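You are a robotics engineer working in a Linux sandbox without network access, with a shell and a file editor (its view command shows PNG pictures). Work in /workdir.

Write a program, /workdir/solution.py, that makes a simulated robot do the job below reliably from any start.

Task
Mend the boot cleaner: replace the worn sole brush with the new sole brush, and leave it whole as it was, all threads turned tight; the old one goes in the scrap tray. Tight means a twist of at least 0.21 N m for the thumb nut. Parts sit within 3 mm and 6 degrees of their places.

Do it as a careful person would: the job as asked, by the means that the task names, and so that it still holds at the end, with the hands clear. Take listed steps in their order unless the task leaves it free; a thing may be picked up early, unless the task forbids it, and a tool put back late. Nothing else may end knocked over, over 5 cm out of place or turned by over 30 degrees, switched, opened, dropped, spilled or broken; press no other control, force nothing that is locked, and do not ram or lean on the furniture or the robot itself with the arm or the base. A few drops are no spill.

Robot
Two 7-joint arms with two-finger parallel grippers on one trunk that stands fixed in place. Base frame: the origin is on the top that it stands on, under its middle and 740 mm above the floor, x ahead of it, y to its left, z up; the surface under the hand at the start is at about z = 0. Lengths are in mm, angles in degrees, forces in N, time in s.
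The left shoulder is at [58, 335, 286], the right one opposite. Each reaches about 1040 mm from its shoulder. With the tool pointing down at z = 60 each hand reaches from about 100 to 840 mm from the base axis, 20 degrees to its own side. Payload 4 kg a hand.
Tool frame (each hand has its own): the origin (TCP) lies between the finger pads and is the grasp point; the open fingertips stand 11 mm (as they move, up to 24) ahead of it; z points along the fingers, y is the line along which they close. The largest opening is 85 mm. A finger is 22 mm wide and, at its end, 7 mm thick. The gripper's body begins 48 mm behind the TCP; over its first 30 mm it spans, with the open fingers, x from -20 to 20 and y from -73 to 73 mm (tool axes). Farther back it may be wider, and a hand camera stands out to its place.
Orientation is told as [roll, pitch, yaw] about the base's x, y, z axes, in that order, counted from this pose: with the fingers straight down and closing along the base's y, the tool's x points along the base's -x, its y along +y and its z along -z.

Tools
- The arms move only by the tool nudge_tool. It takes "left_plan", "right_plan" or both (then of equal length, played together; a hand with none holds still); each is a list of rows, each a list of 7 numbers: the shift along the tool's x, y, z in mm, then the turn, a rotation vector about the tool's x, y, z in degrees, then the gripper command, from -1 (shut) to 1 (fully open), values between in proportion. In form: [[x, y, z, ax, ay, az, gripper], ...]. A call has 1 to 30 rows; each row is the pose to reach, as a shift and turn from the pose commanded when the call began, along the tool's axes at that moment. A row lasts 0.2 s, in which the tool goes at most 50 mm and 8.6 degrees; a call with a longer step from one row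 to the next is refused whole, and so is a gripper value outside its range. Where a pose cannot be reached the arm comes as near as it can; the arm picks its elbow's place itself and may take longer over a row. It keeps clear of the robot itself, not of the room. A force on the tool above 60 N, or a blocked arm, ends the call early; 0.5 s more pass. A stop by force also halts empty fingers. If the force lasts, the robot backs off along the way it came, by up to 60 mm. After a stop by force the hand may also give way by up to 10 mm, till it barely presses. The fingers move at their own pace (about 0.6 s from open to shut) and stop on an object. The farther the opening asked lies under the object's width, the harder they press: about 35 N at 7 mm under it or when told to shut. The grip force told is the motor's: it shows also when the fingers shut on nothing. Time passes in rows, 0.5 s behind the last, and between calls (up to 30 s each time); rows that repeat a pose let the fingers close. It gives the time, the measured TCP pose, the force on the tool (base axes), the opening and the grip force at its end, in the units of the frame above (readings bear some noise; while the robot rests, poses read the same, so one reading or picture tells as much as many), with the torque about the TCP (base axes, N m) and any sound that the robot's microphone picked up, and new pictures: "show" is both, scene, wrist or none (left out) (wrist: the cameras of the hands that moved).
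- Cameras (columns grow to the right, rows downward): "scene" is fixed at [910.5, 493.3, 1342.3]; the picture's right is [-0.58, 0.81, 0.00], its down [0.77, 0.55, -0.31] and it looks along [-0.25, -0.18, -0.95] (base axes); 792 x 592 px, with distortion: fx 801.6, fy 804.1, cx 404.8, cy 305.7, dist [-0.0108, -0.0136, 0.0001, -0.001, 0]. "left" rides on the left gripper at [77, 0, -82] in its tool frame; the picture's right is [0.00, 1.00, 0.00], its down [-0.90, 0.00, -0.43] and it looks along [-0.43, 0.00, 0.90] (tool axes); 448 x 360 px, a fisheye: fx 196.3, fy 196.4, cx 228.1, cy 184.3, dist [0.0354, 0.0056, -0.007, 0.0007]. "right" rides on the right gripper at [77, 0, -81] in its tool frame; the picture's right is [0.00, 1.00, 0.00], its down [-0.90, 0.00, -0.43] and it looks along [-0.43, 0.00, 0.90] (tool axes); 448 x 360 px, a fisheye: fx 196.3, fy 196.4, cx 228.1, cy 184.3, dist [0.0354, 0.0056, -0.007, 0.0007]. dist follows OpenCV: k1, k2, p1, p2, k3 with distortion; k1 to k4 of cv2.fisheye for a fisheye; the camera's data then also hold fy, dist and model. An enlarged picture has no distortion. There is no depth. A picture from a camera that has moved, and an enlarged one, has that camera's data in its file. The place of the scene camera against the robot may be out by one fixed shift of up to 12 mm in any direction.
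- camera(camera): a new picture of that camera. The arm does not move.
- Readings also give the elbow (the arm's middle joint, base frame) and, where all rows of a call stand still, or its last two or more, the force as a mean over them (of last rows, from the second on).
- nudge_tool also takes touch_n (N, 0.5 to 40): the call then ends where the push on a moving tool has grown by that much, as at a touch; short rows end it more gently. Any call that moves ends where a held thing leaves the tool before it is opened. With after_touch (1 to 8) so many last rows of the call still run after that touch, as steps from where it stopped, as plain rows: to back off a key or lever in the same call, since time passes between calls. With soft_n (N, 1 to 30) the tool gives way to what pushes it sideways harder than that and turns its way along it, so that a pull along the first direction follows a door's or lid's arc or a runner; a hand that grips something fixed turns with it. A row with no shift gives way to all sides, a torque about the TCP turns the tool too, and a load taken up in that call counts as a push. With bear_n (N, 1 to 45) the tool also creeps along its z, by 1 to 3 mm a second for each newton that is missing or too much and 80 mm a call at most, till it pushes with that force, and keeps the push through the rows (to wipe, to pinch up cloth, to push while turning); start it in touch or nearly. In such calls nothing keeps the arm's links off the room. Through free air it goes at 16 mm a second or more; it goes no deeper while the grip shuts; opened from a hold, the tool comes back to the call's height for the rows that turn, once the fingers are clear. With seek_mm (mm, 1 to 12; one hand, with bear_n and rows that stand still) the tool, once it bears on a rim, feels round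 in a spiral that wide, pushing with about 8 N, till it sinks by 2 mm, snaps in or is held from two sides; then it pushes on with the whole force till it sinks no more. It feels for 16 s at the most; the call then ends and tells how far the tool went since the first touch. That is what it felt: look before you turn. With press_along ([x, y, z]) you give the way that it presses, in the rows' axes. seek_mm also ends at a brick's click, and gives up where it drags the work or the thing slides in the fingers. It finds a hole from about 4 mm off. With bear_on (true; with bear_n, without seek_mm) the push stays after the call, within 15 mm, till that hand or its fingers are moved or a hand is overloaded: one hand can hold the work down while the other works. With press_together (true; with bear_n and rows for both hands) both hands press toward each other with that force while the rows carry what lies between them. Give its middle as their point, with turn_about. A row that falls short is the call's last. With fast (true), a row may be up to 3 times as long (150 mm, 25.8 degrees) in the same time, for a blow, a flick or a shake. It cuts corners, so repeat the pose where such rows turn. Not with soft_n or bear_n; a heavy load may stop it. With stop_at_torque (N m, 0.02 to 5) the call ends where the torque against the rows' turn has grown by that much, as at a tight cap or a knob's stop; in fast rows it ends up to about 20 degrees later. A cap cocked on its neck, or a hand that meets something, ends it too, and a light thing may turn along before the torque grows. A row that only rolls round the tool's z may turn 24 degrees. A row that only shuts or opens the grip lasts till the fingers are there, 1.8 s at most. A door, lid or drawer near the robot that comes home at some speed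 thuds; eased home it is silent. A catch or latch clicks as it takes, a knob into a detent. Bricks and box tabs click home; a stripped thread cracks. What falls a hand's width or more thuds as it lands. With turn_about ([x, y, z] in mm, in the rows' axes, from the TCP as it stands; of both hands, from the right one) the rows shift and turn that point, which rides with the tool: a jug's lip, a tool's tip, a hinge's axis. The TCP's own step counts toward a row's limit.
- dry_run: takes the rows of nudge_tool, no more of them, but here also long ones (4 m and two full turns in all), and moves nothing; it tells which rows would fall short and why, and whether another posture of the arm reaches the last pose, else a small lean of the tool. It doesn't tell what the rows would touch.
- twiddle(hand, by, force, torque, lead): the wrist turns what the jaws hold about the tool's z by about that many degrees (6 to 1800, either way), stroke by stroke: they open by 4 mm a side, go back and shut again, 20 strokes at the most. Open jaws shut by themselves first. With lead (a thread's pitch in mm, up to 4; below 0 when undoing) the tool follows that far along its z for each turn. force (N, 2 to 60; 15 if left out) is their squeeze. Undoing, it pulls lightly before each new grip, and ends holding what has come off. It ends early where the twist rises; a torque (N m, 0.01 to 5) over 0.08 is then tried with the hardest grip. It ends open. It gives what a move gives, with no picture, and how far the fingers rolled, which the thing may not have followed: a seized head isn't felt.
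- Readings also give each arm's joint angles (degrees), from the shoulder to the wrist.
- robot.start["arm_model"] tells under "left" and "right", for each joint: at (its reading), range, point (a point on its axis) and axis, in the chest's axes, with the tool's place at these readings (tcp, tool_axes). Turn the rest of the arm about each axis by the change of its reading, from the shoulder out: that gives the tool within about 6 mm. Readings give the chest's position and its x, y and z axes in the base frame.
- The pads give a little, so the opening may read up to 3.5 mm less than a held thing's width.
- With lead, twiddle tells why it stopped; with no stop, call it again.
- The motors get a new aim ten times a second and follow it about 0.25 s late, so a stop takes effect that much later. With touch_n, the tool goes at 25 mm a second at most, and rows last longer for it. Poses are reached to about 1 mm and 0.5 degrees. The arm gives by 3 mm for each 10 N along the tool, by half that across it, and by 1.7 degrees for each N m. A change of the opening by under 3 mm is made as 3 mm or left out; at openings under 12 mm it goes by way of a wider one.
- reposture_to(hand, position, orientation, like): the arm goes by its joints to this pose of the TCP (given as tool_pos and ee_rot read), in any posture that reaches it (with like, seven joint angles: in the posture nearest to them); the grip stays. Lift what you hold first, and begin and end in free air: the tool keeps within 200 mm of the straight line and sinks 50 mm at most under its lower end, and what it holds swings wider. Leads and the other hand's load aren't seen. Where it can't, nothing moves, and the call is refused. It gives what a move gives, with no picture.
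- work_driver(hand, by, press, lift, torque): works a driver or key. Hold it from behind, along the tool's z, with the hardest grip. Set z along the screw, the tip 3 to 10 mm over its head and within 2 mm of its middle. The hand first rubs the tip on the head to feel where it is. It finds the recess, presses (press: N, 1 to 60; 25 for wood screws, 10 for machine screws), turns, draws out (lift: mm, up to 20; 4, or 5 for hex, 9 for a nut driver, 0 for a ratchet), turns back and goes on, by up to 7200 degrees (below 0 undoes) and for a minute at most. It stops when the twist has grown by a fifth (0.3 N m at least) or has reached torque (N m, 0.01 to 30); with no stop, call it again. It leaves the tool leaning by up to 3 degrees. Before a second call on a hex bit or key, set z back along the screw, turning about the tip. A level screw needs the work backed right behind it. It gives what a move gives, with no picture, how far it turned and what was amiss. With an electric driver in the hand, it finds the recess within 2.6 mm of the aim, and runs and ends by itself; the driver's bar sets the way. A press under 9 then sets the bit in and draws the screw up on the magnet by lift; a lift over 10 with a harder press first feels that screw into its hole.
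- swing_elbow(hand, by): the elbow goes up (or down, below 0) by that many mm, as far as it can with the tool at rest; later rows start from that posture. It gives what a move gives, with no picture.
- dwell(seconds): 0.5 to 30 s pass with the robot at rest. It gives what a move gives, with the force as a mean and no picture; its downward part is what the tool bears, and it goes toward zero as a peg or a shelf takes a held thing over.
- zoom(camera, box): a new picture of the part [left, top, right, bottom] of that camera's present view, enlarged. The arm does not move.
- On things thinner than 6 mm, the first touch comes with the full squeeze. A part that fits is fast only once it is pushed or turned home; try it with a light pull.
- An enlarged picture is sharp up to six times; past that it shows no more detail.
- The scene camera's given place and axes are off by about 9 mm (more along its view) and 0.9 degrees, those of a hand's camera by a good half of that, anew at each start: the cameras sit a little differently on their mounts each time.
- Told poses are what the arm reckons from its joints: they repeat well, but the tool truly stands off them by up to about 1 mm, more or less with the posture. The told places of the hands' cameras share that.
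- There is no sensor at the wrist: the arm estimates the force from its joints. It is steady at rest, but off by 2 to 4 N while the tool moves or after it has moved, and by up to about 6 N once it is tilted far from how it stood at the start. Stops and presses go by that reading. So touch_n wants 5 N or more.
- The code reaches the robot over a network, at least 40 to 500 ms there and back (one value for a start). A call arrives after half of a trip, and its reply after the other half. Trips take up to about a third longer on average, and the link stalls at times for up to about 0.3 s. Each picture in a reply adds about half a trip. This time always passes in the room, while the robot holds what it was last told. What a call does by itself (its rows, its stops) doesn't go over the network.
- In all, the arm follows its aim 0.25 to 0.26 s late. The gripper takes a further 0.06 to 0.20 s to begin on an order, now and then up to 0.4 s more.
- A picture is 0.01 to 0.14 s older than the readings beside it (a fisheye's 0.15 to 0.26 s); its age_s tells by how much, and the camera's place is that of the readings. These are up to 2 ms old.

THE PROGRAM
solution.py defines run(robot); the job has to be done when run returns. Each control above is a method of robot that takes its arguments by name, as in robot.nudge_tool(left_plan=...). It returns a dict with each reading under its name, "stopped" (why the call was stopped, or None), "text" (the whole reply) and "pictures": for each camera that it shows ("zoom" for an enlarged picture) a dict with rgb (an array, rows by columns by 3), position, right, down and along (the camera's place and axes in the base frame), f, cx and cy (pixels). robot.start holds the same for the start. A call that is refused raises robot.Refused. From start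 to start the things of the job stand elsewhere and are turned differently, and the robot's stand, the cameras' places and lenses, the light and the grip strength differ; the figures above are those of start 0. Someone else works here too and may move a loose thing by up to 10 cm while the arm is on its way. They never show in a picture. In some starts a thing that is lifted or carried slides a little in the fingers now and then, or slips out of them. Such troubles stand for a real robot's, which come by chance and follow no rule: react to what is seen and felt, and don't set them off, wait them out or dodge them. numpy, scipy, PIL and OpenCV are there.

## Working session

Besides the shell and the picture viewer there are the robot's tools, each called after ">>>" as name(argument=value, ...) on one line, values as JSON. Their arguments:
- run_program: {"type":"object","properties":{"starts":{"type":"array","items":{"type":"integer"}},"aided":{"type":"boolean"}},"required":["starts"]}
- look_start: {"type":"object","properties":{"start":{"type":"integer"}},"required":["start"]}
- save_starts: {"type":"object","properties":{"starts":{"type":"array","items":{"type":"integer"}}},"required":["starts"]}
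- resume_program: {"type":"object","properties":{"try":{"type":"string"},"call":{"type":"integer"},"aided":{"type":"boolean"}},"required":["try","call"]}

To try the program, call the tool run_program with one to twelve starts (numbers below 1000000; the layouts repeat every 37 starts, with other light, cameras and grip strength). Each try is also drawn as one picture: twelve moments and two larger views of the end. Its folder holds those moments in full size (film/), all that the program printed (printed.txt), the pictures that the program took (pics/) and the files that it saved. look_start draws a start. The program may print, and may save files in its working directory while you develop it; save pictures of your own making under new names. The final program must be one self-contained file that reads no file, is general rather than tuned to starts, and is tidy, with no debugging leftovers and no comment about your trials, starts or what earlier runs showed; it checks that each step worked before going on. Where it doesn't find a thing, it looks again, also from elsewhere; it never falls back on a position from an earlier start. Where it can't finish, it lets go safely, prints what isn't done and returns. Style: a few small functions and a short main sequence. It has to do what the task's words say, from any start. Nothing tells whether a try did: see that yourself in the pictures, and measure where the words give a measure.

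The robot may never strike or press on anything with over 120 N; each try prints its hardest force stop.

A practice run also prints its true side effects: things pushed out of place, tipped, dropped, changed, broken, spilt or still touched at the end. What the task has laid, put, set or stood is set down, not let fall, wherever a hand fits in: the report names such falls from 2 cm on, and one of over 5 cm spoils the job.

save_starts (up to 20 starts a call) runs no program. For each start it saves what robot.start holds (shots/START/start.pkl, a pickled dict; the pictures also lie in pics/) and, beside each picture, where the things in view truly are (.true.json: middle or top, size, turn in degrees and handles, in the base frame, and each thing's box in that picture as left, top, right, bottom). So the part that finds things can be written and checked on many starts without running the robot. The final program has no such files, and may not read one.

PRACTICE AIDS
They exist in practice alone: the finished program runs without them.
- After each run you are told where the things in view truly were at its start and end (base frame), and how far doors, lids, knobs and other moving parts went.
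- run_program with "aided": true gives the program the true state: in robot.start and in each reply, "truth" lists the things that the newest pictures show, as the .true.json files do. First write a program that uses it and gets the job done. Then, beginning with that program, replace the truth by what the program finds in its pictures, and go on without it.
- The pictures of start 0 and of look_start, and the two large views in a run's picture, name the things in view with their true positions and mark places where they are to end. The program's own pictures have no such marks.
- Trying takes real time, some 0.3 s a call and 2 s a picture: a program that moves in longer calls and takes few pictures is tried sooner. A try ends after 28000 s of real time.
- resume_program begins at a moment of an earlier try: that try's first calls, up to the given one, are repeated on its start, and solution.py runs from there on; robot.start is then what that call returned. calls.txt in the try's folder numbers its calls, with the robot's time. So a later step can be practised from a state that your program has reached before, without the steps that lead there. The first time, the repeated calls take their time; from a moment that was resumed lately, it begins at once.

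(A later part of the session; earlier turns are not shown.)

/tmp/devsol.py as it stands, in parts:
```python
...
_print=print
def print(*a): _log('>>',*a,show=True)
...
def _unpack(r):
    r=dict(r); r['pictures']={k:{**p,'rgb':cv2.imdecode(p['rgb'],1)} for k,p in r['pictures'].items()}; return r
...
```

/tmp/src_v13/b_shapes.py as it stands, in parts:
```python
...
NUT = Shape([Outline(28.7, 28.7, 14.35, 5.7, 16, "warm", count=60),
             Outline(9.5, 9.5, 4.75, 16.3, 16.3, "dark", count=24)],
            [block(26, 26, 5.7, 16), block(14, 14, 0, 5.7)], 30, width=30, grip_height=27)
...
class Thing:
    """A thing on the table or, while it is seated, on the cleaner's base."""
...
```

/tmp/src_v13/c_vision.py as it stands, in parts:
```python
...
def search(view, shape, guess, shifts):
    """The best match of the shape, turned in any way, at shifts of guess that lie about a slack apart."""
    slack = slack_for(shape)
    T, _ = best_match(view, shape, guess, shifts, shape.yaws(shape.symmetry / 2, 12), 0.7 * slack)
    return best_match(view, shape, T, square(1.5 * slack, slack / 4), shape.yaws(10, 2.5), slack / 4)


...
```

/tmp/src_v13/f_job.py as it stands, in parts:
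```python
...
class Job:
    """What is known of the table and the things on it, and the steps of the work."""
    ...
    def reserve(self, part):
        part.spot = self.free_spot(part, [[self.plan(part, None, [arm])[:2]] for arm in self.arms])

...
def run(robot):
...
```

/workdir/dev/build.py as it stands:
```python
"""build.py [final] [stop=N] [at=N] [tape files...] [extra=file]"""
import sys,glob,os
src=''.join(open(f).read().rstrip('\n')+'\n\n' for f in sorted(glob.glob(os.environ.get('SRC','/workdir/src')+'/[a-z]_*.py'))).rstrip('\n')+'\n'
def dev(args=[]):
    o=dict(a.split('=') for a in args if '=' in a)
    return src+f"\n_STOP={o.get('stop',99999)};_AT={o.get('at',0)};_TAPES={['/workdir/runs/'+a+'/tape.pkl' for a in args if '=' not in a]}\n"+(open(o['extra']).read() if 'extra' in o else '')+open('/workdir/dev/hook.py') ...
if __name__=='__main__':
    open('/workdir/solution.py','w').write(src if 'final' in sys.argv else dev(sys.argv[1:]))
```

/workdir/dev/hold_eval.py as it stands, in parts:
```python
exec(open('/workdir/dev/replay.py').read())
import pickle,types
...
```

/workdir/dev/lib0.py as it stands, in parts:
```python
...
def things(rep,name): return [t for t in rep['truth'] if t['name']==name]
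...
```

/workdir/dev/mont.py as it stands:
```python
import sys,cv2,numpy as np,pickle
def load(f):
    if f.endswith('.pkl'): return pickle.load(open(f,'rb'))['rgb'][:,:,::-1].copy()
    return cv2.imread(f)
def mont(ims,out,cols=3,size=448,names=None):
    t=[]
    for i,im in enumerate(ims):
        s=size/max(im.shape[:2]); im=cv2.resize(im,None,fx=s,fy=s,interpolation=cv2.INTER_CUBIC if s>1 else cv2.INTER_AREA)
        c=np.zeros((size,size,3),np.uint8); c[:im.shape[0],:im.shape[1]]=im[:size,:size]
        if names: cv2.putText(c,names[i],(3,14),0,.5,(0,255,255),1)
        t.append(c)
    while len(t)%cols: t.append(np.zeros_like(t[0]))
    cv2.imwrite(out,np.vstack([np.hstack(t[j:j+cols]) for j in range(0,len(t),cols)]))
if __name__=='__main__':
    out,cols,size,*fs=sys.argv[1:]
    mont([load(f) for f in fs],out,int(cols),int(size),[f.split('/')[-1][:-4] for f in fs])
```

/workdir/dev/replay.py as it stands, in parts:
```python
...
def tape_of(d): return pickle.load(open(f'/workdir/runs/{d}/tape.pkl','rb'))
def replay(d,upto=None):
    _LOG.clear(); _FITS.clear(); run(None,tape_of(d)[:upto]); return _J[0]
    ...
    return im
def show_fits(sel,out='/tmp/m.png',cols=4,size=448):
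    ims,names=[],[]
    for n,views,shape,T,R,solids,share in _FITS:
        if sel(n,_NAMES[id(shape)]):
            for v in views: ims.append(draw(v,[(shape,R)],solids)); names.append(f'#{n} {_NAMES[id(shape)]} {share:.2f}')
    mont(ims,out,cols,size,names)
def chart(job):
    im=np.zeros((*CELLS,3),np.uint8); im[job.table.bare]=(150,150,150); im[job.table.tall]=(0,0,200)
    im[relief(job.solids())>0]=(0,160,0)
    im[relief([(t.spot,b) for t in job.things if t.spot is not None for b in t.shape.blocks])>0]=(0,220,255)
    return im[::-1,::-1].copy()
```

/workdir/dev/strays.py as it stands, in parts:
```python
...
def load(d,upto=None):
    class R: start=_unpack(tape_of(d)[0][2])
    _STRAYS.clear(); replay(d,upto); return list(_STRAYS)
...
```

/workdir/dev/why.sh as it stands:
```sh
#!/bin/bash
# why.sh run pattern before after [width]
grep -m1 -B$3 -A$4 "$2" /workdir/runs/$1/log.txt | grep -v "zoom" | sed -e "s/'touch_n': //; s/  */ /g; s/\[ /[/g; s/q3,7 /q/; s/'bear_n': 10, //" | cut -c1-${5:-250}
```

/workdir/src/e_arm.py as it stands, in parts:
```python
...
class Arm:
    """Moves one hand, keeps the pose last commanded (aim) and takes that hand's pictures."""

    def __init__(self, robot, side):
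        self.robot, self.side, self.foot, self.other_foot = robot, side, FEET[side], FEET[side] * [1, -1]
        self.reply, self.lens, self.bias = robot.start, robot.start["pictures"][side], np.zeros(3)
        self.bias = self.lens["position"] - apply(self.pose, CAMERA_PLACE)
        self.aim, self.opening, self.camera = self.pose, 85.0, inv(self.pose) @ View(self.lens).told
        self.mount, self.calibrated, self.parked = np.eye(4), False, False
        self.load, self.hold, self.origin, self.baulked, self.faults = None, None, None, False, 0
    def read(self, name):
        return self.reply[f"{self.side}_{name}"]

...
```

>>> run_program(starts=[1007,1001,1015,1034,1012,1013,1003,1020], aided=true)

```text
start 1007: the program ran to its end; ended at 1243 s after 446 calls; force stops 0; side effects: none; picture: runs/042_start1007/film.png
truly, at the start (base frame, mm): boot cleaner base middle [232.0, -233.0, 62.0], turned 93.0 degrees; keeper frame middle [232.0, -233.0, 42.0], turned 93.0 degrees; new sole brush middle [242.0, 28.0, 20.0], turned 60.0 degrees; side brush middle [236.0, -321.0, 71.0], turned 93.0 degrees; side brush middle [228.0, -144.0, 71.0], turned -87.0 degrees; thumb nut middle [236.0, -332.0, 117.0], turned 93.0 degrees; thumb nut middle [228.0, -133.0, 117.0], turned 93.0 degrees; worn sole brush middle [232.0, -233.0, 34.0], turned 93.0 degrees; scrap top [225.0, -530.0, 4.0], turned 90.0 degrees; scrap tray middle [225.0, -530.0, 15.0], turned 90.0 degrees
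truly, at the end (base frame, mm): boot cleaner base middle [232.0, -233.0, 62.0], turned 93.0 degrees; keeper frame middle [232.0, -233.0, 42.0], turned 92.0 degrees; new sole brush middle [232.0, -233.0, 34.0], turned 92.0 degrees; side brush middle [235.0, -322.0, 71.0], turned 92.0 degrees; side brush middle [228.0, -144.0, 71.0], turned -88.0 degrees; thumb nut middle [236.0, -333.0, 117.0], turned 69.0 degrees; thumb nut middle [227.0, -133.0, 117.0], turned 72.0 degrees; worn sole brush middle [224.0, -532.0, 24.0], turned 90.0 degrees; scrap top [225.0, -530.0, 4.0], turned 90.0 degrees; scrap tray middle [225.0, -530.0, 15.0], turned 90.0 degrees
>> The boot cleaner is mended.
calls 446 time 1243.0 cpu 21

start 1001: the program ran to its end; ended at 1195 s after 412 calls; force stops 0; side effects: none; picture: runs/042_start1001/film.png
truly, at the start (base frame, mm): boot cleaner base middle [544.0, 64.0, 62.0], turned -150.0 degrees; keeper frame middle [544.0, 64.0, 42.0], turned -150.0 degrees; new sole brush middle [278.0, 220.0, 20.0], turned 176.0 degrees; side brush middle [620.0, 108.0, 71.0], turned -150.0 degrees; side brush middle [467.0, 20.0, 71.0], turned 30.0 degrees; thumb nut middle [630.0, 114.0, 117.0], turned -150.0 degrees; thumb nut middle [457.0, 14.0, 117.0], turned -150.0 degrees; worn sole brush middle [544.0, 64.0, 34.0], turned -150.0 degrees; scrap top [780.0, 275.0, 4.0], turned 180.0 degrees; leaflet middle [350.0, -246.0, 133.0], turned 166.0 degrees
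truly, at the end (base frame, mm): boot cleaner base middle [544.0, 64.0, 62.0], turned -150.0 degrees; keeper frame middle [544.0, 64.0, 42.0], turned -150.0 degrees; new sole brush middle [544.0, 63.0, 34.0], turned -150.0 degrees; side brush middle [621.0, 108.0, 71.0], turned -150.0 degrees; side brush middle [467.0, 19.0, 71.0], turned 29.0 degrees; thumb nut middle [630.0, 114.0, 117.0], turned -164.0 degrees; thumb nut middle [457.0, 14.0, 117.0], turned -177.0 degrees; worn sole brush middle [781.0, 274.0, 24.0], turned -180.0 degrees; scrap top [780.0, 275.0, 4.0], turned -180.0 degrees; scrap tray middle [780.0, 275.0, 15.0], turned -180.0 degrees
>> The boot cleaner is mended.
calls 412 time 1195.2 cpu 23

start 1015: the program ran to its end; ended at 1390 s after 504 calls; force stops 0; side effects: none; picture: runs/042_start1015/film.png
truly, at the start (base frame, mm): boot cleaner base middle [546.0, 73.0, 62.0], turned -163.0 degrees; keeper frame middle [546.0, 73.0, 42.0], turned -163.0 degrees; new sole brush middle [279.0, 309.0, 20.0], turned 131.0 degrees; side brush middle [630.0, 99.0, 71.0], turned -163.0 degrees; side brush middle [461.0, 48.0, 71.0], turned 17.0 degrees; thumb nut middle [641.0, 102.0, 117.0], turned -163.0 degrees; thumb nut middle [450.0, 44.0, 117.0], turned -163.0 degrees; worn sole brush middle [546.0, 73.0, 34.0], turned -163.0 degrees; scrap top [600.0, 283.0, 4.0], turned -3.0 degrees; leaflet middle [581.0, -262.0, 133.0], turned 179.0 degrees; scrap tray middle [600.0, 283.0, 15.0], turned -3.0 degrees
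truly, at the end (base frame, mm): boot cleaner base middle [546.0, 74.0, 62.0], turned -163.0 degrees; keeper frame middle [546.0, 74.0, 42.0], turned -163.0 degrees; new sole brush middle [545.0, 74.0, 34.0], turned 17.0 degrees; side brush middle [629.0, 100.0, 71.0], turned -164.0 degrees; side brush middle [461.0, 48.0, 71.0], turned 17.0 degrees; thumb nut middle [641.0, 103.0, 117.0], turned -42.0 degrees; thumb nut middle [450.0, 45.0, 117.0], turned -153.0 degrees; worn sole brush middle [599.0, 283.0, 24.0], turned 177.0 degrees; scrap top [600.0, 283.0, 4.0], turned -3.0 degrees; scrap tray middle [600.0, 283.0, 15.0], turned -3.0 degrees; leaflet middle [581.0, -262.0, 133.0], turned 179.0 degrees
>> the thumb nut slipped from the fingers; trying again
>> the thumb nut slipped from the fingers; trying again
>> The boot cleaner is mended.
calls 504 time 1390.1 cpu 41

start 1034: the program ran to its end; ended at 1382 s after 568 calls; force stops 0; side effects: bs side0 is still touched; picture: runs/042_start1034/film.png
truly, at the start (base frame, mm): boot cleaner base middle [219.0, 38.0, 62.0], turned 58.0 degrees; keeper frame middle [219.0, 38.0, 42.0], turned 58.0 degrees; new sole brush middle [269.0, 363.0, 20.0], turned 78.0 degrees; side brush middle [172.0, -37.0, 71.0], turned 58.0 degrees; side brush middle [267.0, 112.0, 71.0], turned -122.0 degrees; thumb nut middle [166.0, -47.0, 117.0], turned 58.0 degrees; thumb nut middle [273.0, 122.0, 117.0], turned 58.0 degrees; worn sole brush middle [219.0, 38.0, 34.0], turned 58.0 degrees; scrap top [325.0, -330.0, 4.0], turned 90.0 degrees
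truly, at the end (base frame, mm): boot cleaner base middle [145.0, 53.0, 70.0], turned 47.0 degrees; keeper frame middle [159.0, 42.0, 69.0], turned 48.0 degrees; new sole brush middle [272.0, 366.0, 20.0], turned 80.0 degrees; side brush middle [77.0, -3.0, 70.0], turned 47.0 degrees; side brush middle [144.0, 191.0, 38.0], turned 150.0 degrees; thumb nut middle [209.0, -292.0, 8.0], turned 45.0 degrees; thumb nut middle [188.0, -181.0, 8.0], turned 0.0 degrees; worn sole brush middle [165.0, 35.0, 69.0], turned 47.0 degrees; scrap top [325.0, -330.0, 4.0], turned 90.0 degrees; leaflet middle [-199.0, -53.0, 133.0], turned 103.0 degrees
>> the right arm did not get where it was sent; trying again
>> the side brush slipped from the fingers; trying again
>> the base is not where it was; trying again
>> the base is not where it was; trying again
>> the base is not where it was; trying again
>> the base is not where it was; trying again
>> the base is not where it was; trying again
>> the base is not where it was; trying again
>> the base is not where it was; trying again
>> the base is not where it was; trying again
>> the base is not where it was; trying again
>> the base is not where it was; trying again
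>> the base is not where it was; trying again
>> the base is not where it was; trying again
>> the base is not where it was; trying again
>> the base is not where it was; trying again
>> Stopped: the side brush could not be brought to its place. Not done: lay down the side brush, lay down the keeper frame, discard the worn sole brush, put in the new sole brush, put in the keeper frame, put in the side brush, put in the side brush, put on the thumb nut, put on the thumb nut.
calls 568 time 1382.1 cpu 33

start 1012: the program ran to its end; ended at 72 s after 29 calls; force stops 0; side effects: none; picture: runs/042_start1012/film.png
truly, at the start (base frame, mm): boot cleaner base middle [202.0, -31.0, 62.0], turned 81.0 degrees; keeper frame middle [202.0, -31.0, 42.0], turned 81.0 degrees; new sole brush middle [253.0, 225.0, 20.0], turned 102.0 degrees; side brush middle [188.0, -118.0, 71.0], turned 81.0 degrees; side brush middle [217.0, 56.0, 71.0], turned -99.0 degrees; thumb nut middle [186.0, -129.0, 117.0], turned 81.0 degrees; thumb nut middle [219.0, 68.0, 117.0], turned 81.0 degrees; worn sole brush middle [202.0, -31.0, 34.0], turned 81.0 degrees; scrap top [225.0, -330.0, 4.0], turned 90.0 degrees; scrap tray middle [225.0, -330.0, 15.0], turned 90.0 degrees
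truly, at the end (base frame, mm): boot cleaner base middle [202.0, -31.0, 62.0], turned 81.0 degrees; keeper frame middle [202.0, -31.0, 42.0], turned 81.0 degrees; new sole brush middle [253.0, 225.0, 20.0], turned 102.0 degrees; side brush middle [188.0, -118.0, 71.0], turned 81.0 degrees; side brush middle [217.0, 56.0, 71.0], turned -99.0 degrees; thumb nut middle [186.0, -129.0, 117.0], turned 81.0 degrees; thumb nut middle [219.0, 68.0, 117.0], turned 81.0 degrees; worn sole brush middle [202.0, -31.0, 34.0], turned 81.0 degrees; scrap top [225.0, -330.0, 4.0], turned 90.0 degrees; leaflet middle [-210.0, -84.0, 133.0], turned 82.0 degrees
>> Stopped: there is no room to put the thumb nut down. Not done: survey the base, take off the thumb nut, take off the thumb nut, lay down the side brush, lay down the side brush, lay down the keeper frame, discard the worn sole brush, put in the new sole brush, put in the keeper frame, put in the side brush, put in the side brush, put on the thumb nut, put on the thumb nut.
calls 29 time 71.8 cpu 13

start 1013: the program ran to its end; ended at 1154 s after 400 calls; force stops 0; side effects: none; picture: runs/042_start1013/film.png
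truly, at the start (base frame, mm): boot cleaner base middle [542.0, -106.0, 62.0], turned -19.0 degrees; keeper frame middle [542.0, -106.0, 42.0], turned -19.0 degrees; new sole brush middle [913.0, -217.0, 20.0], turned 88.0 degrees; side brush middle [459.0, -78.0, 71.0], turned -19.0 degrees; side brush middle [626.0, -135.0, 71.0], turned 161.0 degrees; thumb nut middle [448.0, -74.0, 117.0], turned -19.0 degrees; thumb nut middle [637.0, -138.0, 117.0], turned -19.0 degrees; worn sole brush middle [542.0, -106.0, 34.0], turned -19.0 degrees; scrap top [399.0, -296.0, 4.0], turned -1.0 degrees; scrap tray middle [399.0, -296.0, 15.0], turned -1.0 degrees; leaflet middle [429.0, 191.0, 133.0], turned -7.0 degrees
truly, at the end (base frame, mm): boot cleaner base middle [543.0, -106.0, 62.0], turned -19.0 degrees; keeper frame middle [543.0, -106.0, 42.0], turned -19.0 degrees; new sole brush middle [543.0, -106.0, 34.0], turned -19.0 degrees; side brush middle [460.0, -78.0, 71.0], turned -19.0 degrees; side brush middle [627.0, -134.0, 71.0], turned 162.0 degrees; thumb nut middle [448.0, -74.0, 117.0], turned -40.0 degrees; thumb nut middle [637.0, -138.0, 117.0], turned -39.0 degrees; worn sole brush middle [399.0, -296.0, 24.0], turned -1.0 degrees; scrap top [399.0, -296.0, 4.0], turned -1.0 degrees; scrap tray middle [399.0, -296.0, 15.0], turned -1.0 degrees; leaflet middle [429.0, 191.0, 133.0], turned -7.0 degrees
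>> the new sole brush had to be brought to a handier place; trying again
>> the new sole brush has moved out of the right hand's reach; trying again
>> the new sole brush had to be brought to a handier place; trying again
>> The boot cleaner is mended.
calls 400 time 1153.7 cpu 24

start 1003: the program ran to its end; ended at 1239 s after 475 calls; force stops 0; side effects: none; picture: runs/042_start1003/film.png
truly, at the start (base frame, mm): boot cleaner base middle [209.0, 5.0, 62.0], turned 59.0 degrees; keeper frame middle [209.0, 5.0, 42.0], turned 59.0 degrees; new sole brush middle [242.0, 315.0, 20.0], turned 64.0 degrees; side brush middle [164.0, -71.0, 71.0], turned 59.0 degrees; side brush middle [254.0, 81.0, 71.0], turned -121.0 degrees; thumb nut middle [158.0, -81.0, 117.0], turned 59.0 degrees; thumb nut middle [261.0, 91.0, 117.0], turned 59.0 degrees; worn sole brush middle [209.0, 5.0, 34.0], turned 59.0 degrees; scrap top [275.0, -280.0, 4.0], turned 90.0 degrees; scrap tray middle [275.0, -280.0, 15.0], turned 90.0 degrees
truly, at the end (base frame, mm): boot cleaner base middle [209.0, 5.0, 62.0], turned 59.0 degrees; keeper frame middle [209.0, 6.0, 42.0], turned 59.0 degrees; new sole brush middle [210.0, 5.0, 34.0], turned 59.0 degrees; side brush middle [163.0, -70.0, 71.0], turned 59.0 degrees; side brush middle [255.0, 82.0, 71.0], turned -121.0 degrees; thumb nut middle [158.0, -81.0, 117.0], turned 46.0 degrees; thumb nut middle [261.0, 91.0, 117.0], turned 39.0 degrees; worn sole brush middle [275.0, -280.0, 24.0], turned 90.0 degrees; scrap top [275.0, -280.0, 4.0], turned 90.0 degrees; scrap tray middle [275.0, -280.0, 15.0], turned 90.0 degrees
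>> the keeper frame has moved out of the right hand's reach; trying again
>> the side brush is not where it was; trying again
>> The boot cleaner is mended.
calls 475 time 1239.4 cpu 26

start 1020: the program ran to its end; ended at 1205 s after 415 calls; force stops 0; side effects: none; picture: runs/042_start1020/film.png
truly, at the start (base frame, mm): boot cleaner base middle [486.0, 142.0, 62.0], turned 174.0 degrees; keeper frame middle [486.0, 142.0, 42.0], turned 174.0 degrees; new sole brush middle [230.0, 227.0, 20.0], turned -160.0 degrees; side brush middle [574.0, 132.0, 71.0], turned 174.0 degrees; side brush middle [398.0, 151.0, 71.0], turned -6.0 degrees; thumb nut middle [585.0, 131.0, 117.0], turned 174.0 degrees; thumb nut middle [387.0, 153.0, 117.0], turned 174.0 degrees; worn sole brush middle [486.0, 142.0, 34.0], turned 174.0 degrees; scrap top [780.0, 275.0, 4.0], turned 180.0 degrees; leaflet middle [498.0, -158.0, 133.0], turned -174.0 degrees
truly, at the end (base frame, mm): boot cleaner base middle [486.0, 142.0, 62.0], turned 174.0 degrees; keeper frame middle [487.0, 142.0, 42.0], turned 174.0 degrees; new sole brush middle [487.0, 142.0, 34.0], turned 174.0 degrees; side brush middle [575.0, 132.0, 71.0], turned 174.0 degrees; side brush middle [375.0, 154.0, 71.0], turned 174.0 degrees; thumb nut middle [586.0, 131.0, 117.0], turned 152.0 degrees; thumb nut middle [387.0, 153.0, 117.0], turned 152.0 degrees; worn sole brush middle [779.0, 274.0, 24.0], turned 180.0 degrees; scrap top [780.0, 275.0, 4.0], turned 180.0 degrees; leaflet middle [498.0, -158.0, 133.0], turned -174.0 degrees; scrap tray middle [780.0, 275.0, 15.0], turned 180.0 degrees
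>> the side brush has moved out of the left hand's reach; trying again
>> The boot cleaner is mended.
calls 415 time 1204.9 cpu 22
```

```bash
cd /workdir; bash dev/why.sh 042_start1034 "did not get where" 22 24 330
```

```text
 #129 l 1 {6.0} t410.1 p[209.2 -289.7 35.3] r[-0.1 -0.1 104.7] F[-1.2 -1.5 1. ] Tz0.17 o29.9/31.6 q-18,-11 
 #130 l 12 {6.0} t413.1 p[209.4 -290.2 27.4] r[-0.1 0. 104.7] F[-2.1 -0.6 -0.9] Tz0.24 o29.9/31.8 q-17,-11 ['STOP11 touch']
 lowered thumb nut off [-0.8 -0.2 -0.8 -0.1 0. -0.3]
 #131 l 1 t414.4 p[209.4 -290.2 27.3] r[0. 0. 104.7] F[-2.2 -0.9 -1.2] Tz0.25 o47.9/0.0 q-17,-11 
 #132 l 1 {15} t416.4 p[209.6 -289.8 57.6] r[0. 0. 104.7] F[-2. -0.1 -1.4] Tz0.09 o47.9/0.1 q-18,-10 
move side brush
 #133 l 7 t419.0 p[209.4 -290.1 338.7] r[0. 0. 104.7] F[-2.4 1.2 -1.1] Tz0.12 o47.9/0.1 q-16,-2 
 #134 l reposture_to {'position': [389.0, 330.2, 660.0], 'orientation': [0.0, 40.00000000000001, 180.0], 'like': [0, 20, 0, 55, 0, 105, 0]} t423.3 p[388.4 330.1 660.1] r[-0.1 39.8 179.7] F[-0.8 -0.9 -2.3] Tz0.09 o47.9/0.0 q1,0 
 #135 r reposture_to {'position': [419.30011727767686, -329.5656097158258, 479.6], 'orientation': [0.0, 0.0, 180.0], 'like': [0, 20, 0, 55, 0, 105, 0]} t425.3 p[419.2 -329.2 479.2] r[-0.1 -0.1 179.9] F[-0.2 -0.3 -0.6] Tz-0.06 o48.2/0.0 q-6,-1 
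pick side brush
locate base
 #136 r 21 t430.3 p[272.9 121.4 168.6] r[0. -0.2 -122.2] F[-0.5 -0.7 -0.7] Tz-0.04 o74.5/0.0 q-26,-21 
 #137 r 1 t431.2 p[272.9 122.7 169.9] r[0. -0.2 -122.2] F[-1.5 0.5 0.1] Tz0.04 o74.5/0.1 q-26,-21 
 fit#138 BASE [219.9 36.9 0. 57.5 0. 0. ] share 1.00
 #139 r 8 t434.1 p[273.1 121.4 139.4] r[0.2 -0.1 -122.3] F[-0.3 -0.5 -0.9] Tz-0.06 o74.5/0.0 q-25,-22 
 #140 r 1 {6.0} t436.4 p[273.1 121.3 100. ] r[0.2 -0.1 -122.3] F[-1.2 -0.6 -0.1] Tz0.01 o74.5/0.0 q-24,-24 
 #141 r 1 t437.8 p[273.3 121.3 100.2] r[0.2 -0.1 -122.3] F[-1.3 -0.9 0.1] Tz0.02 o50.0/31.7 q-24,-24 
 #142 r 5 {12} t439.6 p[273.3 121.2 107.9] r[0.2 -0.1 -122.3] F[-0.2 -0.8 -0.8] Tz-0.14 o50.0/31.6 q-24,-23 
 #143 r 3 {12} t444.1 p[272.7 121.3 201.2] r[0.2 0. -122.3] F[-1. -1. -2.4] Tz-0.05 o50.0/31.7 q-26,-20 
place side brush
 #144 r 21 t447.0 p[249.5 137.5 212.1] r[1.4 0.9 -151. ] F[6.9 -6.9 2. ] Tz0.03 o36.4/5.4 q-18,-49 ['STOP6 the held thing left the tool']
>> the right arm did not get where it was sent; trying again
place side brush
 #145 r 14 t450.7 p[136.8 199.6 97.1] r[-0.8 -0.1 -119.6] F[-0.3 0.2 -0.7] Tz-0.02 o34.6/0.1 q-24,-36 
>> the side brush slipped from the fingers; trying again
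 #146 r 1 t452.1 p[136.8 199.6 97.2] r[-0.8 -0.1 -119.6] F[-0.3 0.3 -0.7] Tz-0.02 o68.4/0.1 q-24,-36 
 #147 r 1 {15} t454.0 p[136.5 199.5 127.5] r[-0.8 -0.1 -119.6] F[0. -1.3 -1.6] Tz-0.07 o68.4/0.0 q-24,-35 
recover side brush
track_down side brush
 #148 r 13 t457.4 p[136.8 196.5 340.1] r[0.1 -0.2 -98.3] F[-0.2 -1. -0.3] Tz-0.05 o68.4/0.1 q-31,-11 
 #149 camera {'camera': 'right'}
 #150 r 21 t463.2 p[247.5 237.8 144. ] r[0.1 0. 145.3] F[0.5 0.6 -1.5] Tz-0.08 o68.4/0.1 q-3,-108 
 #151 r 2 t464.4 p[247.4 237.4 145.5] r[0. 0. 145.3] F[-0.2 1.1 0.5] Tz-0.04 o68.4/0.1 q-3,-108 
 #153 r 21 t470.0 p[224.6 299.3 143.9] r[0. 0. -104.9] F[-1. 0.3 -2.5] Tz-0.13 o68.4/0.0 q-27,-11 
 #155 r 21 t475.5 p[190. 247.2 286.7] r[0.1 -0.2 5.3] F[-0.8 -0.4 -0.8] Tz-0.1 o68.4/0.0 q-47,91 
 #156 r 6 t477.4 p[189.6 247.1 144.3] r[0.1 -0.1 5.2] F[-0.6 -0.1 -1.1] Tz-0.05 o68.4/0.0 q-46,85 
 #157 r swing_elbow {'by': 200} t479.5 p[189.5 247.2 144.7] r[0.1 -0.1 5.2] F[-0.7 0. 0.2] Tz-0.02 o68.4/0.1 q-15,100 ['right hand out of reach, approached as far as the arm can: row 1']
 rest [221.2 264.7 27.5] tilt 90 yaw -55 xz 1.0 overlap 0.85 | true [([219.0, 265.0, 27.0], 90, 153.0)]
turn_up side brush
fetch side brush
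 #159 r 5 t482.9 p[189.1 246.6 340.1] r[0.2 -0.1 5.2] F[-0.3 0.1 -0.4] Tz0.04 o68.4/0.0 q-17,103 
 #160 r reposture_to {'position': [389.30011727767686, -329.5656097158258, 659.6], 'orientation': [0.0, 40.00000000000001, 180.0], 'like': [0, 20, 0, 55, 0, 105, 0]} t489.1 p[389. -330. 659.9] r[-0.2 40.2 179.8] F[-1.5 1. -1.1] Tz-0.11 o68.4/0.0 q0,0 
 #161 l reposture_to {'position': [419.0, 330.2, 480.0], 'orientation': [0.0, 0.0, 180.0], 'like': [0, 20, 0, 55, 0, 105, 0]} t491.1 p[418.7 330.3 479.9] r[0. -0.2 -179.9] F[-1.3 -0.3 0. ] Tz0.22 o47.9/0.1 q-5,-1 
```

```bash
cd /workdir && bash dev/why.sh 042_start1020 "has moved out" 22 45 200
```

```text
sits keeper frame
locate base
 #247 l 9 t665.8 p[486.2 141.3 180.2] r[0. -0.1 173.2] F[0.5 0.1 -0.9] Tz-0.02 o85.1/0.0 q-12,-23 
 fit#248 BASE [487. 140.3 0. -6.4 0. 0. ] share 0.97
 fit#249 FRAME [487.5 140. 30. -6.7 0. 0. ] share 1.00
move side brush base
locate base
 #250 l 9 t669.2 p[387.1 152. 180.5] r[0.1 -0.2 173.7] F[0.8 0.2 -0.4] Tz0.03 o85.1/0.0 q-14,-28 
 fit#251 BASE [487.8 140.3 0. -6.5 0. 0. ] share 0.55
pick side brush
locate side brush
 #252 l 14 t673.3 p[264.2 86. 136.5] r[0.3 0.1 120.1] F[-0.2 1.3 -1.4] Tz0.1 o74.3/0.0 q-29,-4 
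 fit#253 SIDE_BRUSH [266.5 79. 0. -56. 0. 0. ] share 0.00
 #254 l 10 t676.4 p[226.4 131.8 270.1] r[0. -0.1 130. ] F[0. 0.1 -0.9] Tz0.05 o74.3/0.1 q-29,4 
 #255 camera {'camera': 'left'}
 #256 l 11 t679.9 p[295.3 44.2 136. ] r[0.2 0. 119.8] F[-0.5 0.2 -1.4] Tz0.0 o74.3/0.1 q-29,-7 
 fit#257 SIDE_BRUSH [294.6 44.9 0. 136.5 0. 0. ] share 0.65
>> the side brush has moved out of the left hand's reach; trying again
 #258 l 1 t681.6 p[295.3 44.2 136.1] r[0.2 0. 119.8] F[-0.4 0.3 -1.4] Tz0.0 o68.3/0.0 q-29,-7 
 #259 l 1 {15} t683.5 p[295.3 44.7 166.6] r[0.2 0.1 119.8] F[-0.6 0.5 -1.9] Tz-0.11 o68.3/0.0 q-30,-4 
move side brush base
 #260 l 4 t685.1 p[295.3 44.5 340.6] r[0.2 0.2 119.8] F[-0.6 0.3 -1.2] Tz-0.11 o68.3/0.0 q-33,4 
 #261 l reposture_to {'position': [389.3001172776768, 330.8343902841742, 660.5], 'orientation': [0.0, 40.00000000000001, 180.0], 'like': [0, 20, 0, 55, 0, 105, 0]} t687.5 p[389.4 331.5 661.2] r[0.3 39
 #262 r reposture_to {'position': [420.1001172776768, -329.33439028417416, 479.9], 'orientation': [0.0, 0.0, 180.0], 'like': [0, 20, 0, 55, 0, 105, 0]} t689.5 p[420. -329. 480.4] r[0. -0.1 179.9] F[-1
locate base
 #263 r 21 t694.6 p[445. 44.7 320.8] r[0. -0.1 -42.5] F[-0.4 -1.8 -0.8] Tz0.16 o68.3/0.1 q-36,80 
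 #264 r 12 t697.8 p[389.1 151.4 180.1] r[0. 0. -6.4] F[-0.9 -1.3 -1.4] Tz0.1 o68.3/0.1 q-39,99 
 #265 r swing_elbow {'by': 200} t699.7 p[388.8 151.4 180.4] r[-0.1 -0.1 -6.4] F[0.1 -0.9 -1.4] Tz-0.03 o68.3/0.1 q-12,112 ['right hand out of reach, approached as far as the arm can: row 1']
 fit#266 BASE [485.8 142. 0. -5.9 0. 0. ] share 1.00
pick side brush
locate side brush
 #267 r 21 t705.3 p[326.6 82.6 153.1] r[0.2 0.2 -148.7] F[0.8 -1.1 -0.4] Tz0.1 o74.3/0.0 q23,-13 
 #268 r 14 t708.8 p[295. 45.7 135.5] r[0.1 0.1 136.5] F[0.5 -0.3 -0.8] Tz0.27 o74.3/0.1 q43,-75 
 #269 r swing_elbow {'by': 200} t710.5 p[295. 46. 135.7] r[0.1 0. 136.5] F[-0.6 -1.5 -1.4] Tz0.18 o74.3/0.1 q24,-87 ['right hand out of reach, approached as far as the arm can: row 1']
 fit#270 SIDE_BRUSH [293.4 45.8 0. 137. 0. 0. ] share 0.66
 #271 r 8 t713.2 p[293.4 46.4 105.2] r[-0.1 0. 137.1] F[-0.8 -1. -1. ] Tz0.21 o74.3/0.1 q22,-85 
 #272 r 1 {6.0} t715.6 p[293.2 46.4 66. ] r[-0.1 0. 137. ] F[0.4 -0.7 -1.7] Tz0.19 o74.3/0.0 q20,-83 
 #273 r 1 t717.0 p[292.8 46.2 65.5] r[-0.1 0. 137. ] F[0.4 -0.9 -1.5] Tz0.16 o49.9/34.3 q20,-83 
 fit#274 SIDE_BRUSH [293.2 45.4 0. 137.1 0. 0. ] share 0.74
 fit#274 SIDE_BRUSH [293.2 45.4 -0. 137.1 0. 0. ] share 0.69
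 hold change [0.2 0.2 0.3 0. -0. 0.2] now [0.2 0.2 -65.7 0.2 0. 0. ]
 #275 r 5 {12} t719.1 p[293. 46.3 73.8] r[-0.1 0. 137.1] F[-1.1 -0.6 -2.7] Tz-0.08 o49.9/33.3 q21,-84 
 #276 r 1 {12} t720.1 p[293.1 46.7 81.4] r[-0.1 0. 137.1] F[0. -1.5 -2.2] Tz-0.04 o49.9/33.6 q21,-84 
place side brush base
 #277 r 21 t725.0 p[340. 102.3 203.9] r[0.3 0. -110.6] F[-1.3 -1.2 -2.9] Tz0.25 o49.9/33.9 q-4,10 
 #278 r 18 t729.4 p[385.3 153.1 204.4] r[0.2 -0.1 -5.8] F[-0.6 -1.6 -2.4] Tz0.15 o49.9/34.0 q-28,106 
 fit#279 SIDE_BRUSH [386.1 152.7 138.2 -5.9 0. 0. ] share 0.79
 fit#279 SIDE_BRUSH [386.1 152.7 138.2 -5.9 0. 0. ] share 0.79
 fit#279 SIDE_BRUSH [386.3 152.7 138.3 -5.9 -0.2 0. ] share 0.81
 fit#279 SIDE_BRUSH [386.4 152.7 138. -5.9 0. 0. ] share 0.79
 fit#279 SIDE_BRUSH [386.4 152.7 138. -5.9 0. 0. ] share 0.79
 hold change [0.6 -0. -0.5 -0. -0. 0. ] now [0.8 0.2 -66.2 0.2 0. 0. ]
 #280 r 3 t731.3 p[386.2 152.3 194.3] r[0.1 -0.1 -5.8] F[0.9 -1.9 -1.2] Tz0.36 o49.9/33.9 q-28,106 
 #281 r 4 t732.8 p[385.1 153.3 194.6] r[0.1 -0.1 -5.8] F[-0.6 -0.2 -1.9] Tz0.26 o49.9/34.1 q-28,105 
 #282 r 4 t734.4 p[385.8 152.8 194.7] r[0.1 -0.1 -5.8] F[-0.6 0.3 -2.4] Tz0.31 o49.9/33.8 q-28,105 
 #283 r 2 {6.0} t738.6 p[385.7 152.3 106.4] r[0.2 -0.1 -5.8] F[-1.2 -0.5 -1.3] Tz0.22 o49.9/34.1 q-25,104 
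 #284 r 12 {6.0} t740.6 p[386.2 152.4 104.6] r[0.1 0. -5.8] F[-0.7 -0.1 0.6] Tz0.18 o49.9/33.9 q-25,104 ['STOP6 touch']
 #285 r 21 t745.5 p[386. 153.2 103.2] r[0.1 -0.1 -5.8] F[0. -0.6 -2.3] Tz0.06 o49.9/33.7 q-25,104 
 #286 r 21 t750.5 p[385.7 152.5 100.6] r[0.1 -0.1 -5.8] F[0.4 -1. -1.5] Tz-0.02 o49.9/33.6 q-25,104 
```

View /workdir/runs/042_start1034/film.png

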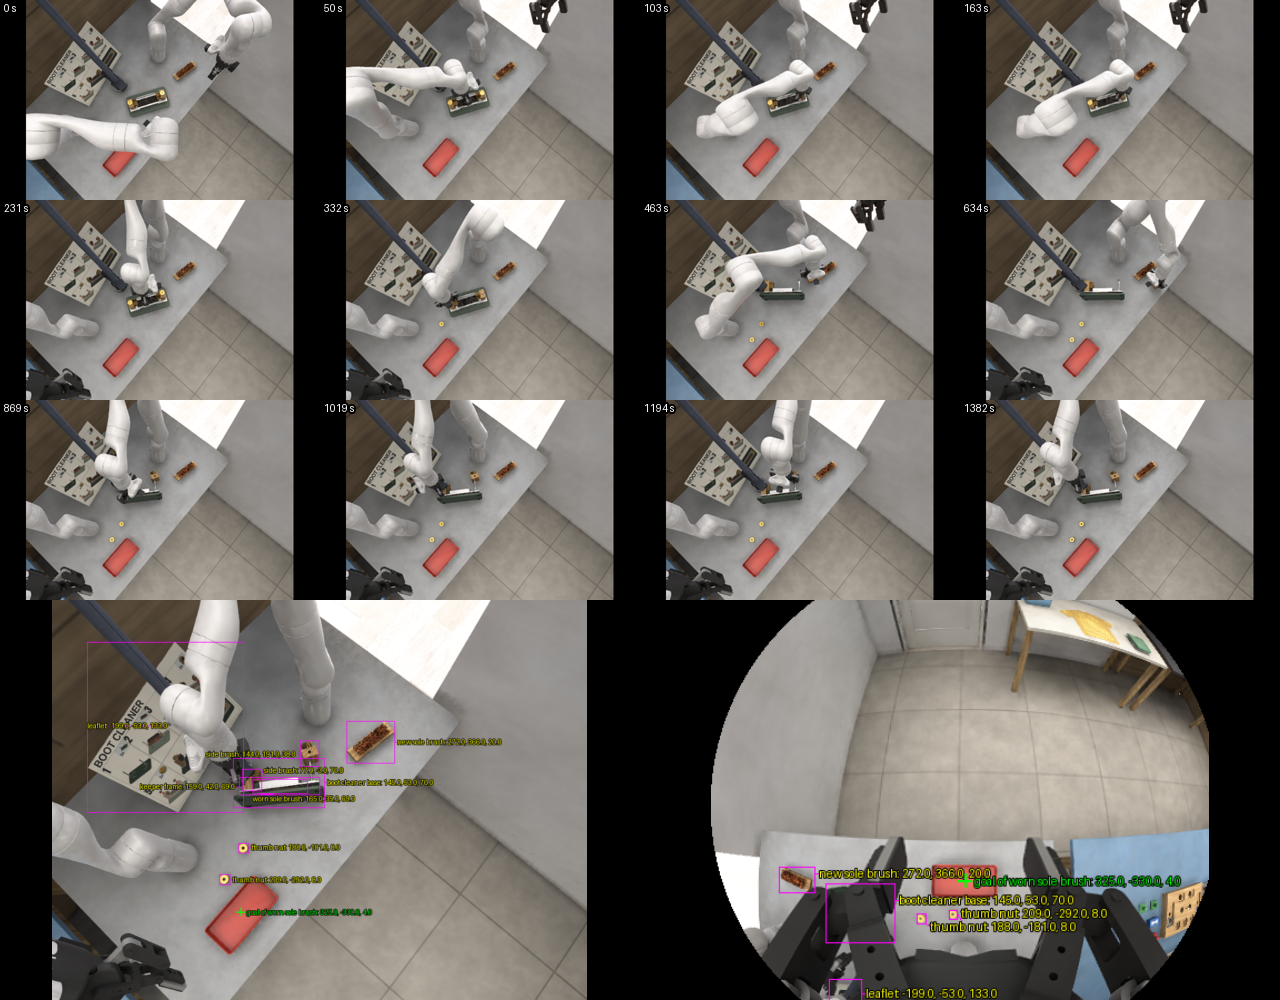

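```bash
cd /workdir && cat > /tmp/r.py <<'E'
exec(open('/workdir/dev/replay.py').read())
job=replay('042_start1012')
im=chart(job); im[(job.table.firm[::-1,::-1])&(im.sum(2)==450)]=(255,255,255)
t=tape_of('042_start1012')
pics=[_unpack(x[2])['pictures'] for x in t if x[0]=='camera']
ims=[im]+[list(p.values())[0]['rgb'][:,:,::-1].copy() for p in pics[:3]]+[_unpack(t[0][2])['pictures']['scene']['rgb'][:,:,::-1].copy()]
mont(ims,'/tmp/m.png',3,560,['chart','v0','v1','v2','scene'])
E
python3 /tmp/r.py; cat > /tmp/y.py <<'E'
import glob,re
out=[]
for f in sorted(glob.glob('runs/0[34]*/log.txt')):
    L=open(f).read().split('\n')
    for i,l in enumerate(L):
        if l.startswith('locate'):
            fits=[]
            for m in L[i+1:i+30]:
                if m and not m.startswith(' '): break
                if 'fit#' in m and 'hold' not in m:
                    v=[float(x) for x in re.search(r'\[(.*)\]',m).group(1).split()]; fits.append((v,float(m.split()[-1]),m.split()[1]))
                    if fits[-1][1]>0.35: break
            if len(fits)>1 and fits[-1][1]>0.35:
                a,b=fits[0][0],fits[-1][0]; d=((a[0]-b[0])**2+(a[1]-b[1])**2)**.5
                if d>15: out.append((fits[0][2][:4],round(d),round((b[3]-a[3]+180)%360-180) if fits[0][2]!='NUT' else None,f.split('/')[1].replace('start','')))
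print([o for o in out if o[2] is not None])
E
python3 /tmp/y.py
```

```text
[('FRAM', 38, 0, '036_80'), ('FRAM', 56, -1, '038_54'), ('NEW_', 84, 24, '038_88'), ('NEW_', 91, 0, '038_88'), ('NEW_', 85, 1, '039_38'), ('NEW_', 71, 0, '039_41'), ('NEW_', 79, -3, '039_88'), ('NEW_', 50, 0, '040_47'), ('NEW_', 45, 3, '040_52'), ('NEW_', 68, 0, '040_53'), ('SIDE', 44, -168, '042_1020')]
```

View /tmp/m.png

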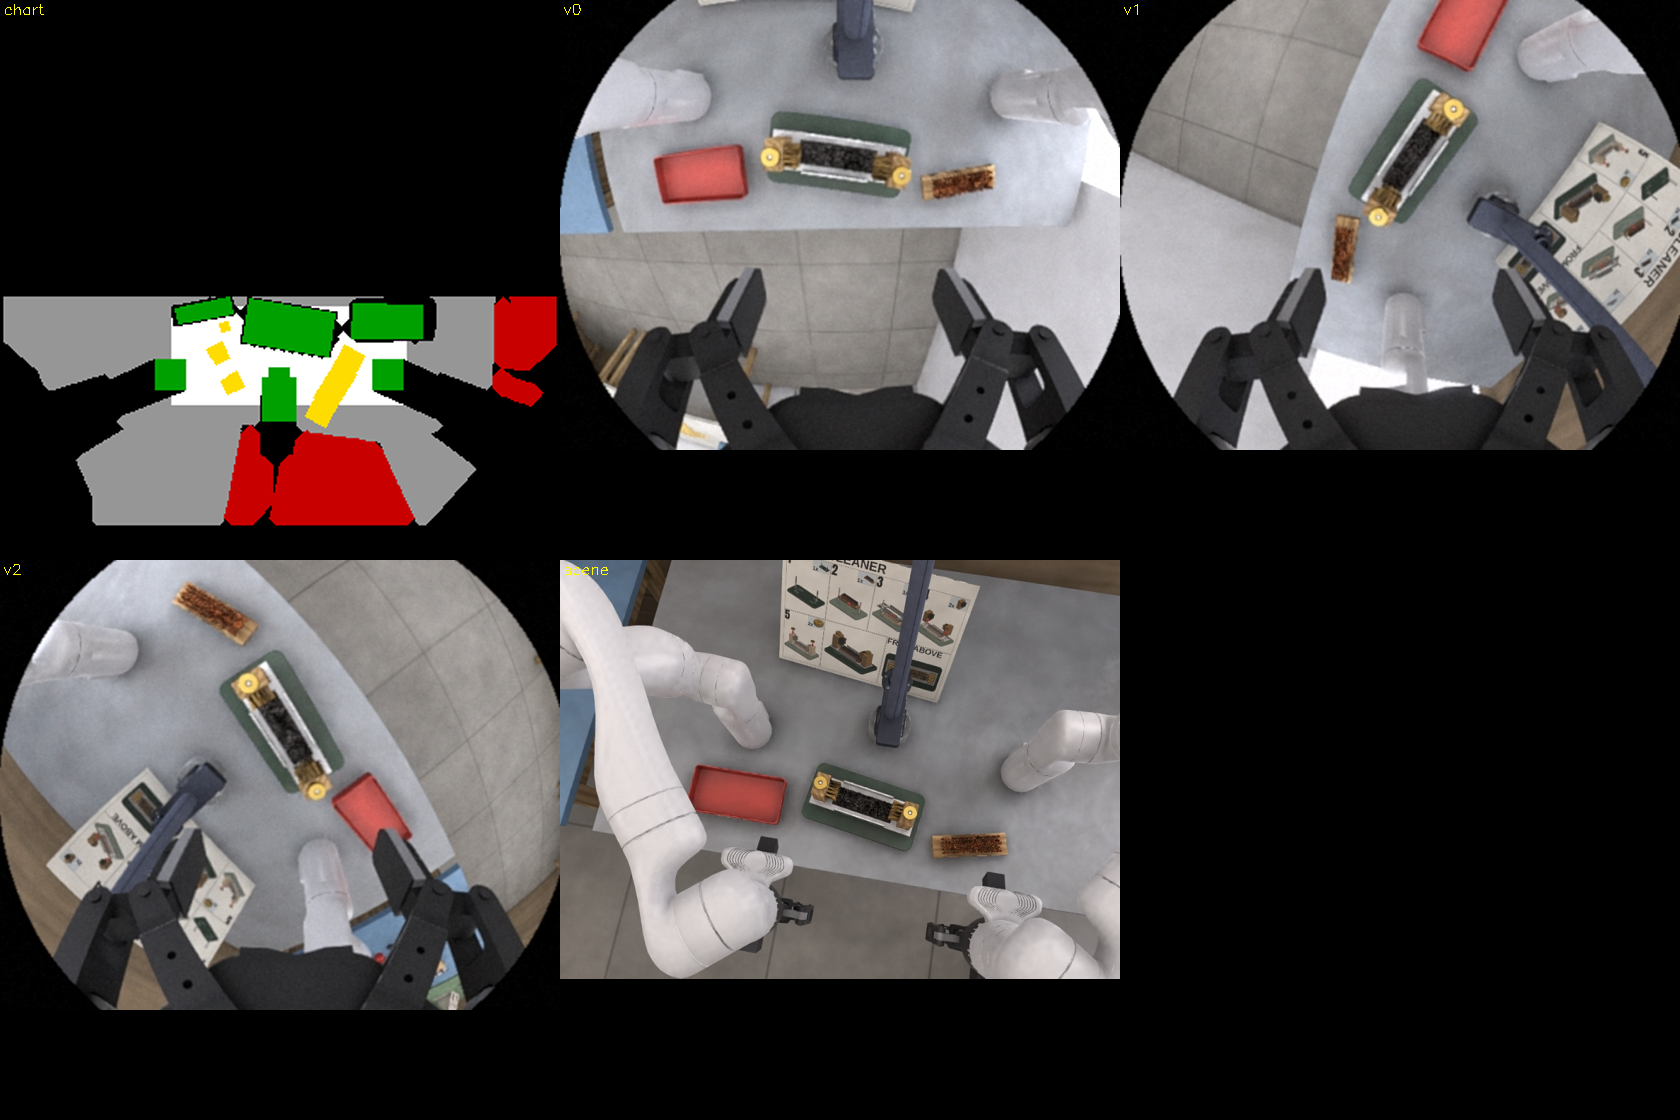

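```bash
cd /workdir && nproc && cat > /tmp/surv.py <<'E'
import sys,os,glob,pickle
from multiprocessing import Pool
exec(open('/workdir/dev/replay.py').read())
def one(d):
    class Stop(BaseException): pass
    def res(s,part): raise Stop()
    Job.reserve=res
    t=tape_of(d)
    try: run(None,t[:60])
    except Stop:
        j=_J[0]
        pickle.dump(dict(table=vars(j.table),poses=[x.pose for x in (j.base,j.tray,j.new)],arm=j.arm.side,start=t[0][2]),open(f'/tmp/surv/{d}.pkl','wb')); return d,True
    return d,False
os.makedirs('/tmp/surv',exist_ok=True)
ds=[f.split('/')[1] for f in sorted(glob.glob('runs/039*/tape.pkl')+glob.glob('runs/04*/tape.pkl'))]
with Pool(4) as p: _print([d for d,ok in p.map(one,ds,1) if not ok],len(ds))
E
OMP_NUM_THREADS=1 OPENBLAS_NUM_THREADS=1 python3 /tmp/surv.py
cat > dev/room.py <<'E'
"""How many more nuts and side brushes find a spot after the survey's reservations."""
import sys,os,glob,pickle
from multiprocessing import Pool
exec(open('/workdir/dev/replay.py').read())
def job_of(f):
    s=pickle.load(open(f,'rb')); r=type('R',(),{'start':_unpack(s['start'])})(); j=Job(r)
    vars(j.table).update(s['table']); j.base.pose,j.tray.pose,j.new.pose=s['poses']; j.arm=[a for a in j.arms if a.side==s['arm']][0]
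    return j
def one(f):
    j=job_of(f); n=-5
    try:
        for p in (j.frame,*j.sides,*j.nuts): j.reserve(p); n+=1
        im=chart(j)
        for i in range(4):
            p=Thing('x',NUT,j.base,j.nuts[0].seat,True); j.things.append(p); j.reserve(p); n+=1
    except Unfinished: im=chart(j) if n<0 else im
    return os.path.basename(f)[:-4],n,im
if __name__=='__main__':
    with Pool(4) as p: R=p.map(one,sorted(glob.glob('/tmp/surv/*.pkl')),1)
    low=[r for r in R if r[1]<4]; _print([(d,int(d.split('start')[1])%37,n) for d,n,_ in low],len(R))
    if low: mont([r[2] for r in low][:12],'/tmp/m.png',4,340,[r[0] for r in low][:12])
E
OMP_NUM_THREADS=1 OPENBLAS_NUM_THREADS=1 python3 dev/room.py
```

```text
2
['039_start38', '039_start39', '039_start41', '039_start43', '039_start44', '039_start45', '039_start46', '039_start49', '039_start50', '039_start54', '039_start87', '039_start88', '040_start40', '040_start47', '040_start51', '040_start52', '040_start53', '040_start56', '040_start57', '040_start63', '040_start64', '040_start65', '041_start66', '041_start67', '041_start68', '041_start69', '041_start70', '041_start71', '041_start72', '041_start73', '041_start75', '041_start77', '041_start79', '041_start82'] 42
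[('042_start1012', 13, -1)] 8
```

```bash
cd /workdir && sed -i "s#glob.glob('runs/039\*/tape.pkl')+glob.glob('runs/04\*/tape.pkl')#glob.glob('runs/03[6-9]*/tape.pkl')+glob.glob('runs/04[01]*/tape.pkl')#; s/Pool(4)/Pool(2)/" /tmp/surv.py && sed -i 's/Pool(4)/Pool(2)/' dev/room.py && export OMP_NUM_THREADS=1 OPENBLAS_NUM_THREADS=1 && SRC=/tmp/src_v12 timeout 560 python3 /tmp/surv.py; ls /tmp/surv | wc -l
```

```text
['036_start74', '036_start76', '036_start78', '036_start80', '036_start81', '036_start83', '036_start84', '036_start86', '036_start87', '036_start88', '036_start89', '036_start90', '037_start74', '037_start78', '037_start80', '037_start83', '037_start89', '038_start61', '038_start87', '039_start87'] 63
51
```

```bash
cd /workdir && export OMP_NUM_THREADS=1 OPENBLAS_NUM_THREADS=1 && time python3 dev/room.py
```

```text
[('042_start1012', 13, -1)] 51
real	1m0.934s
user	1m55.800s
sys	0m4.029s
```

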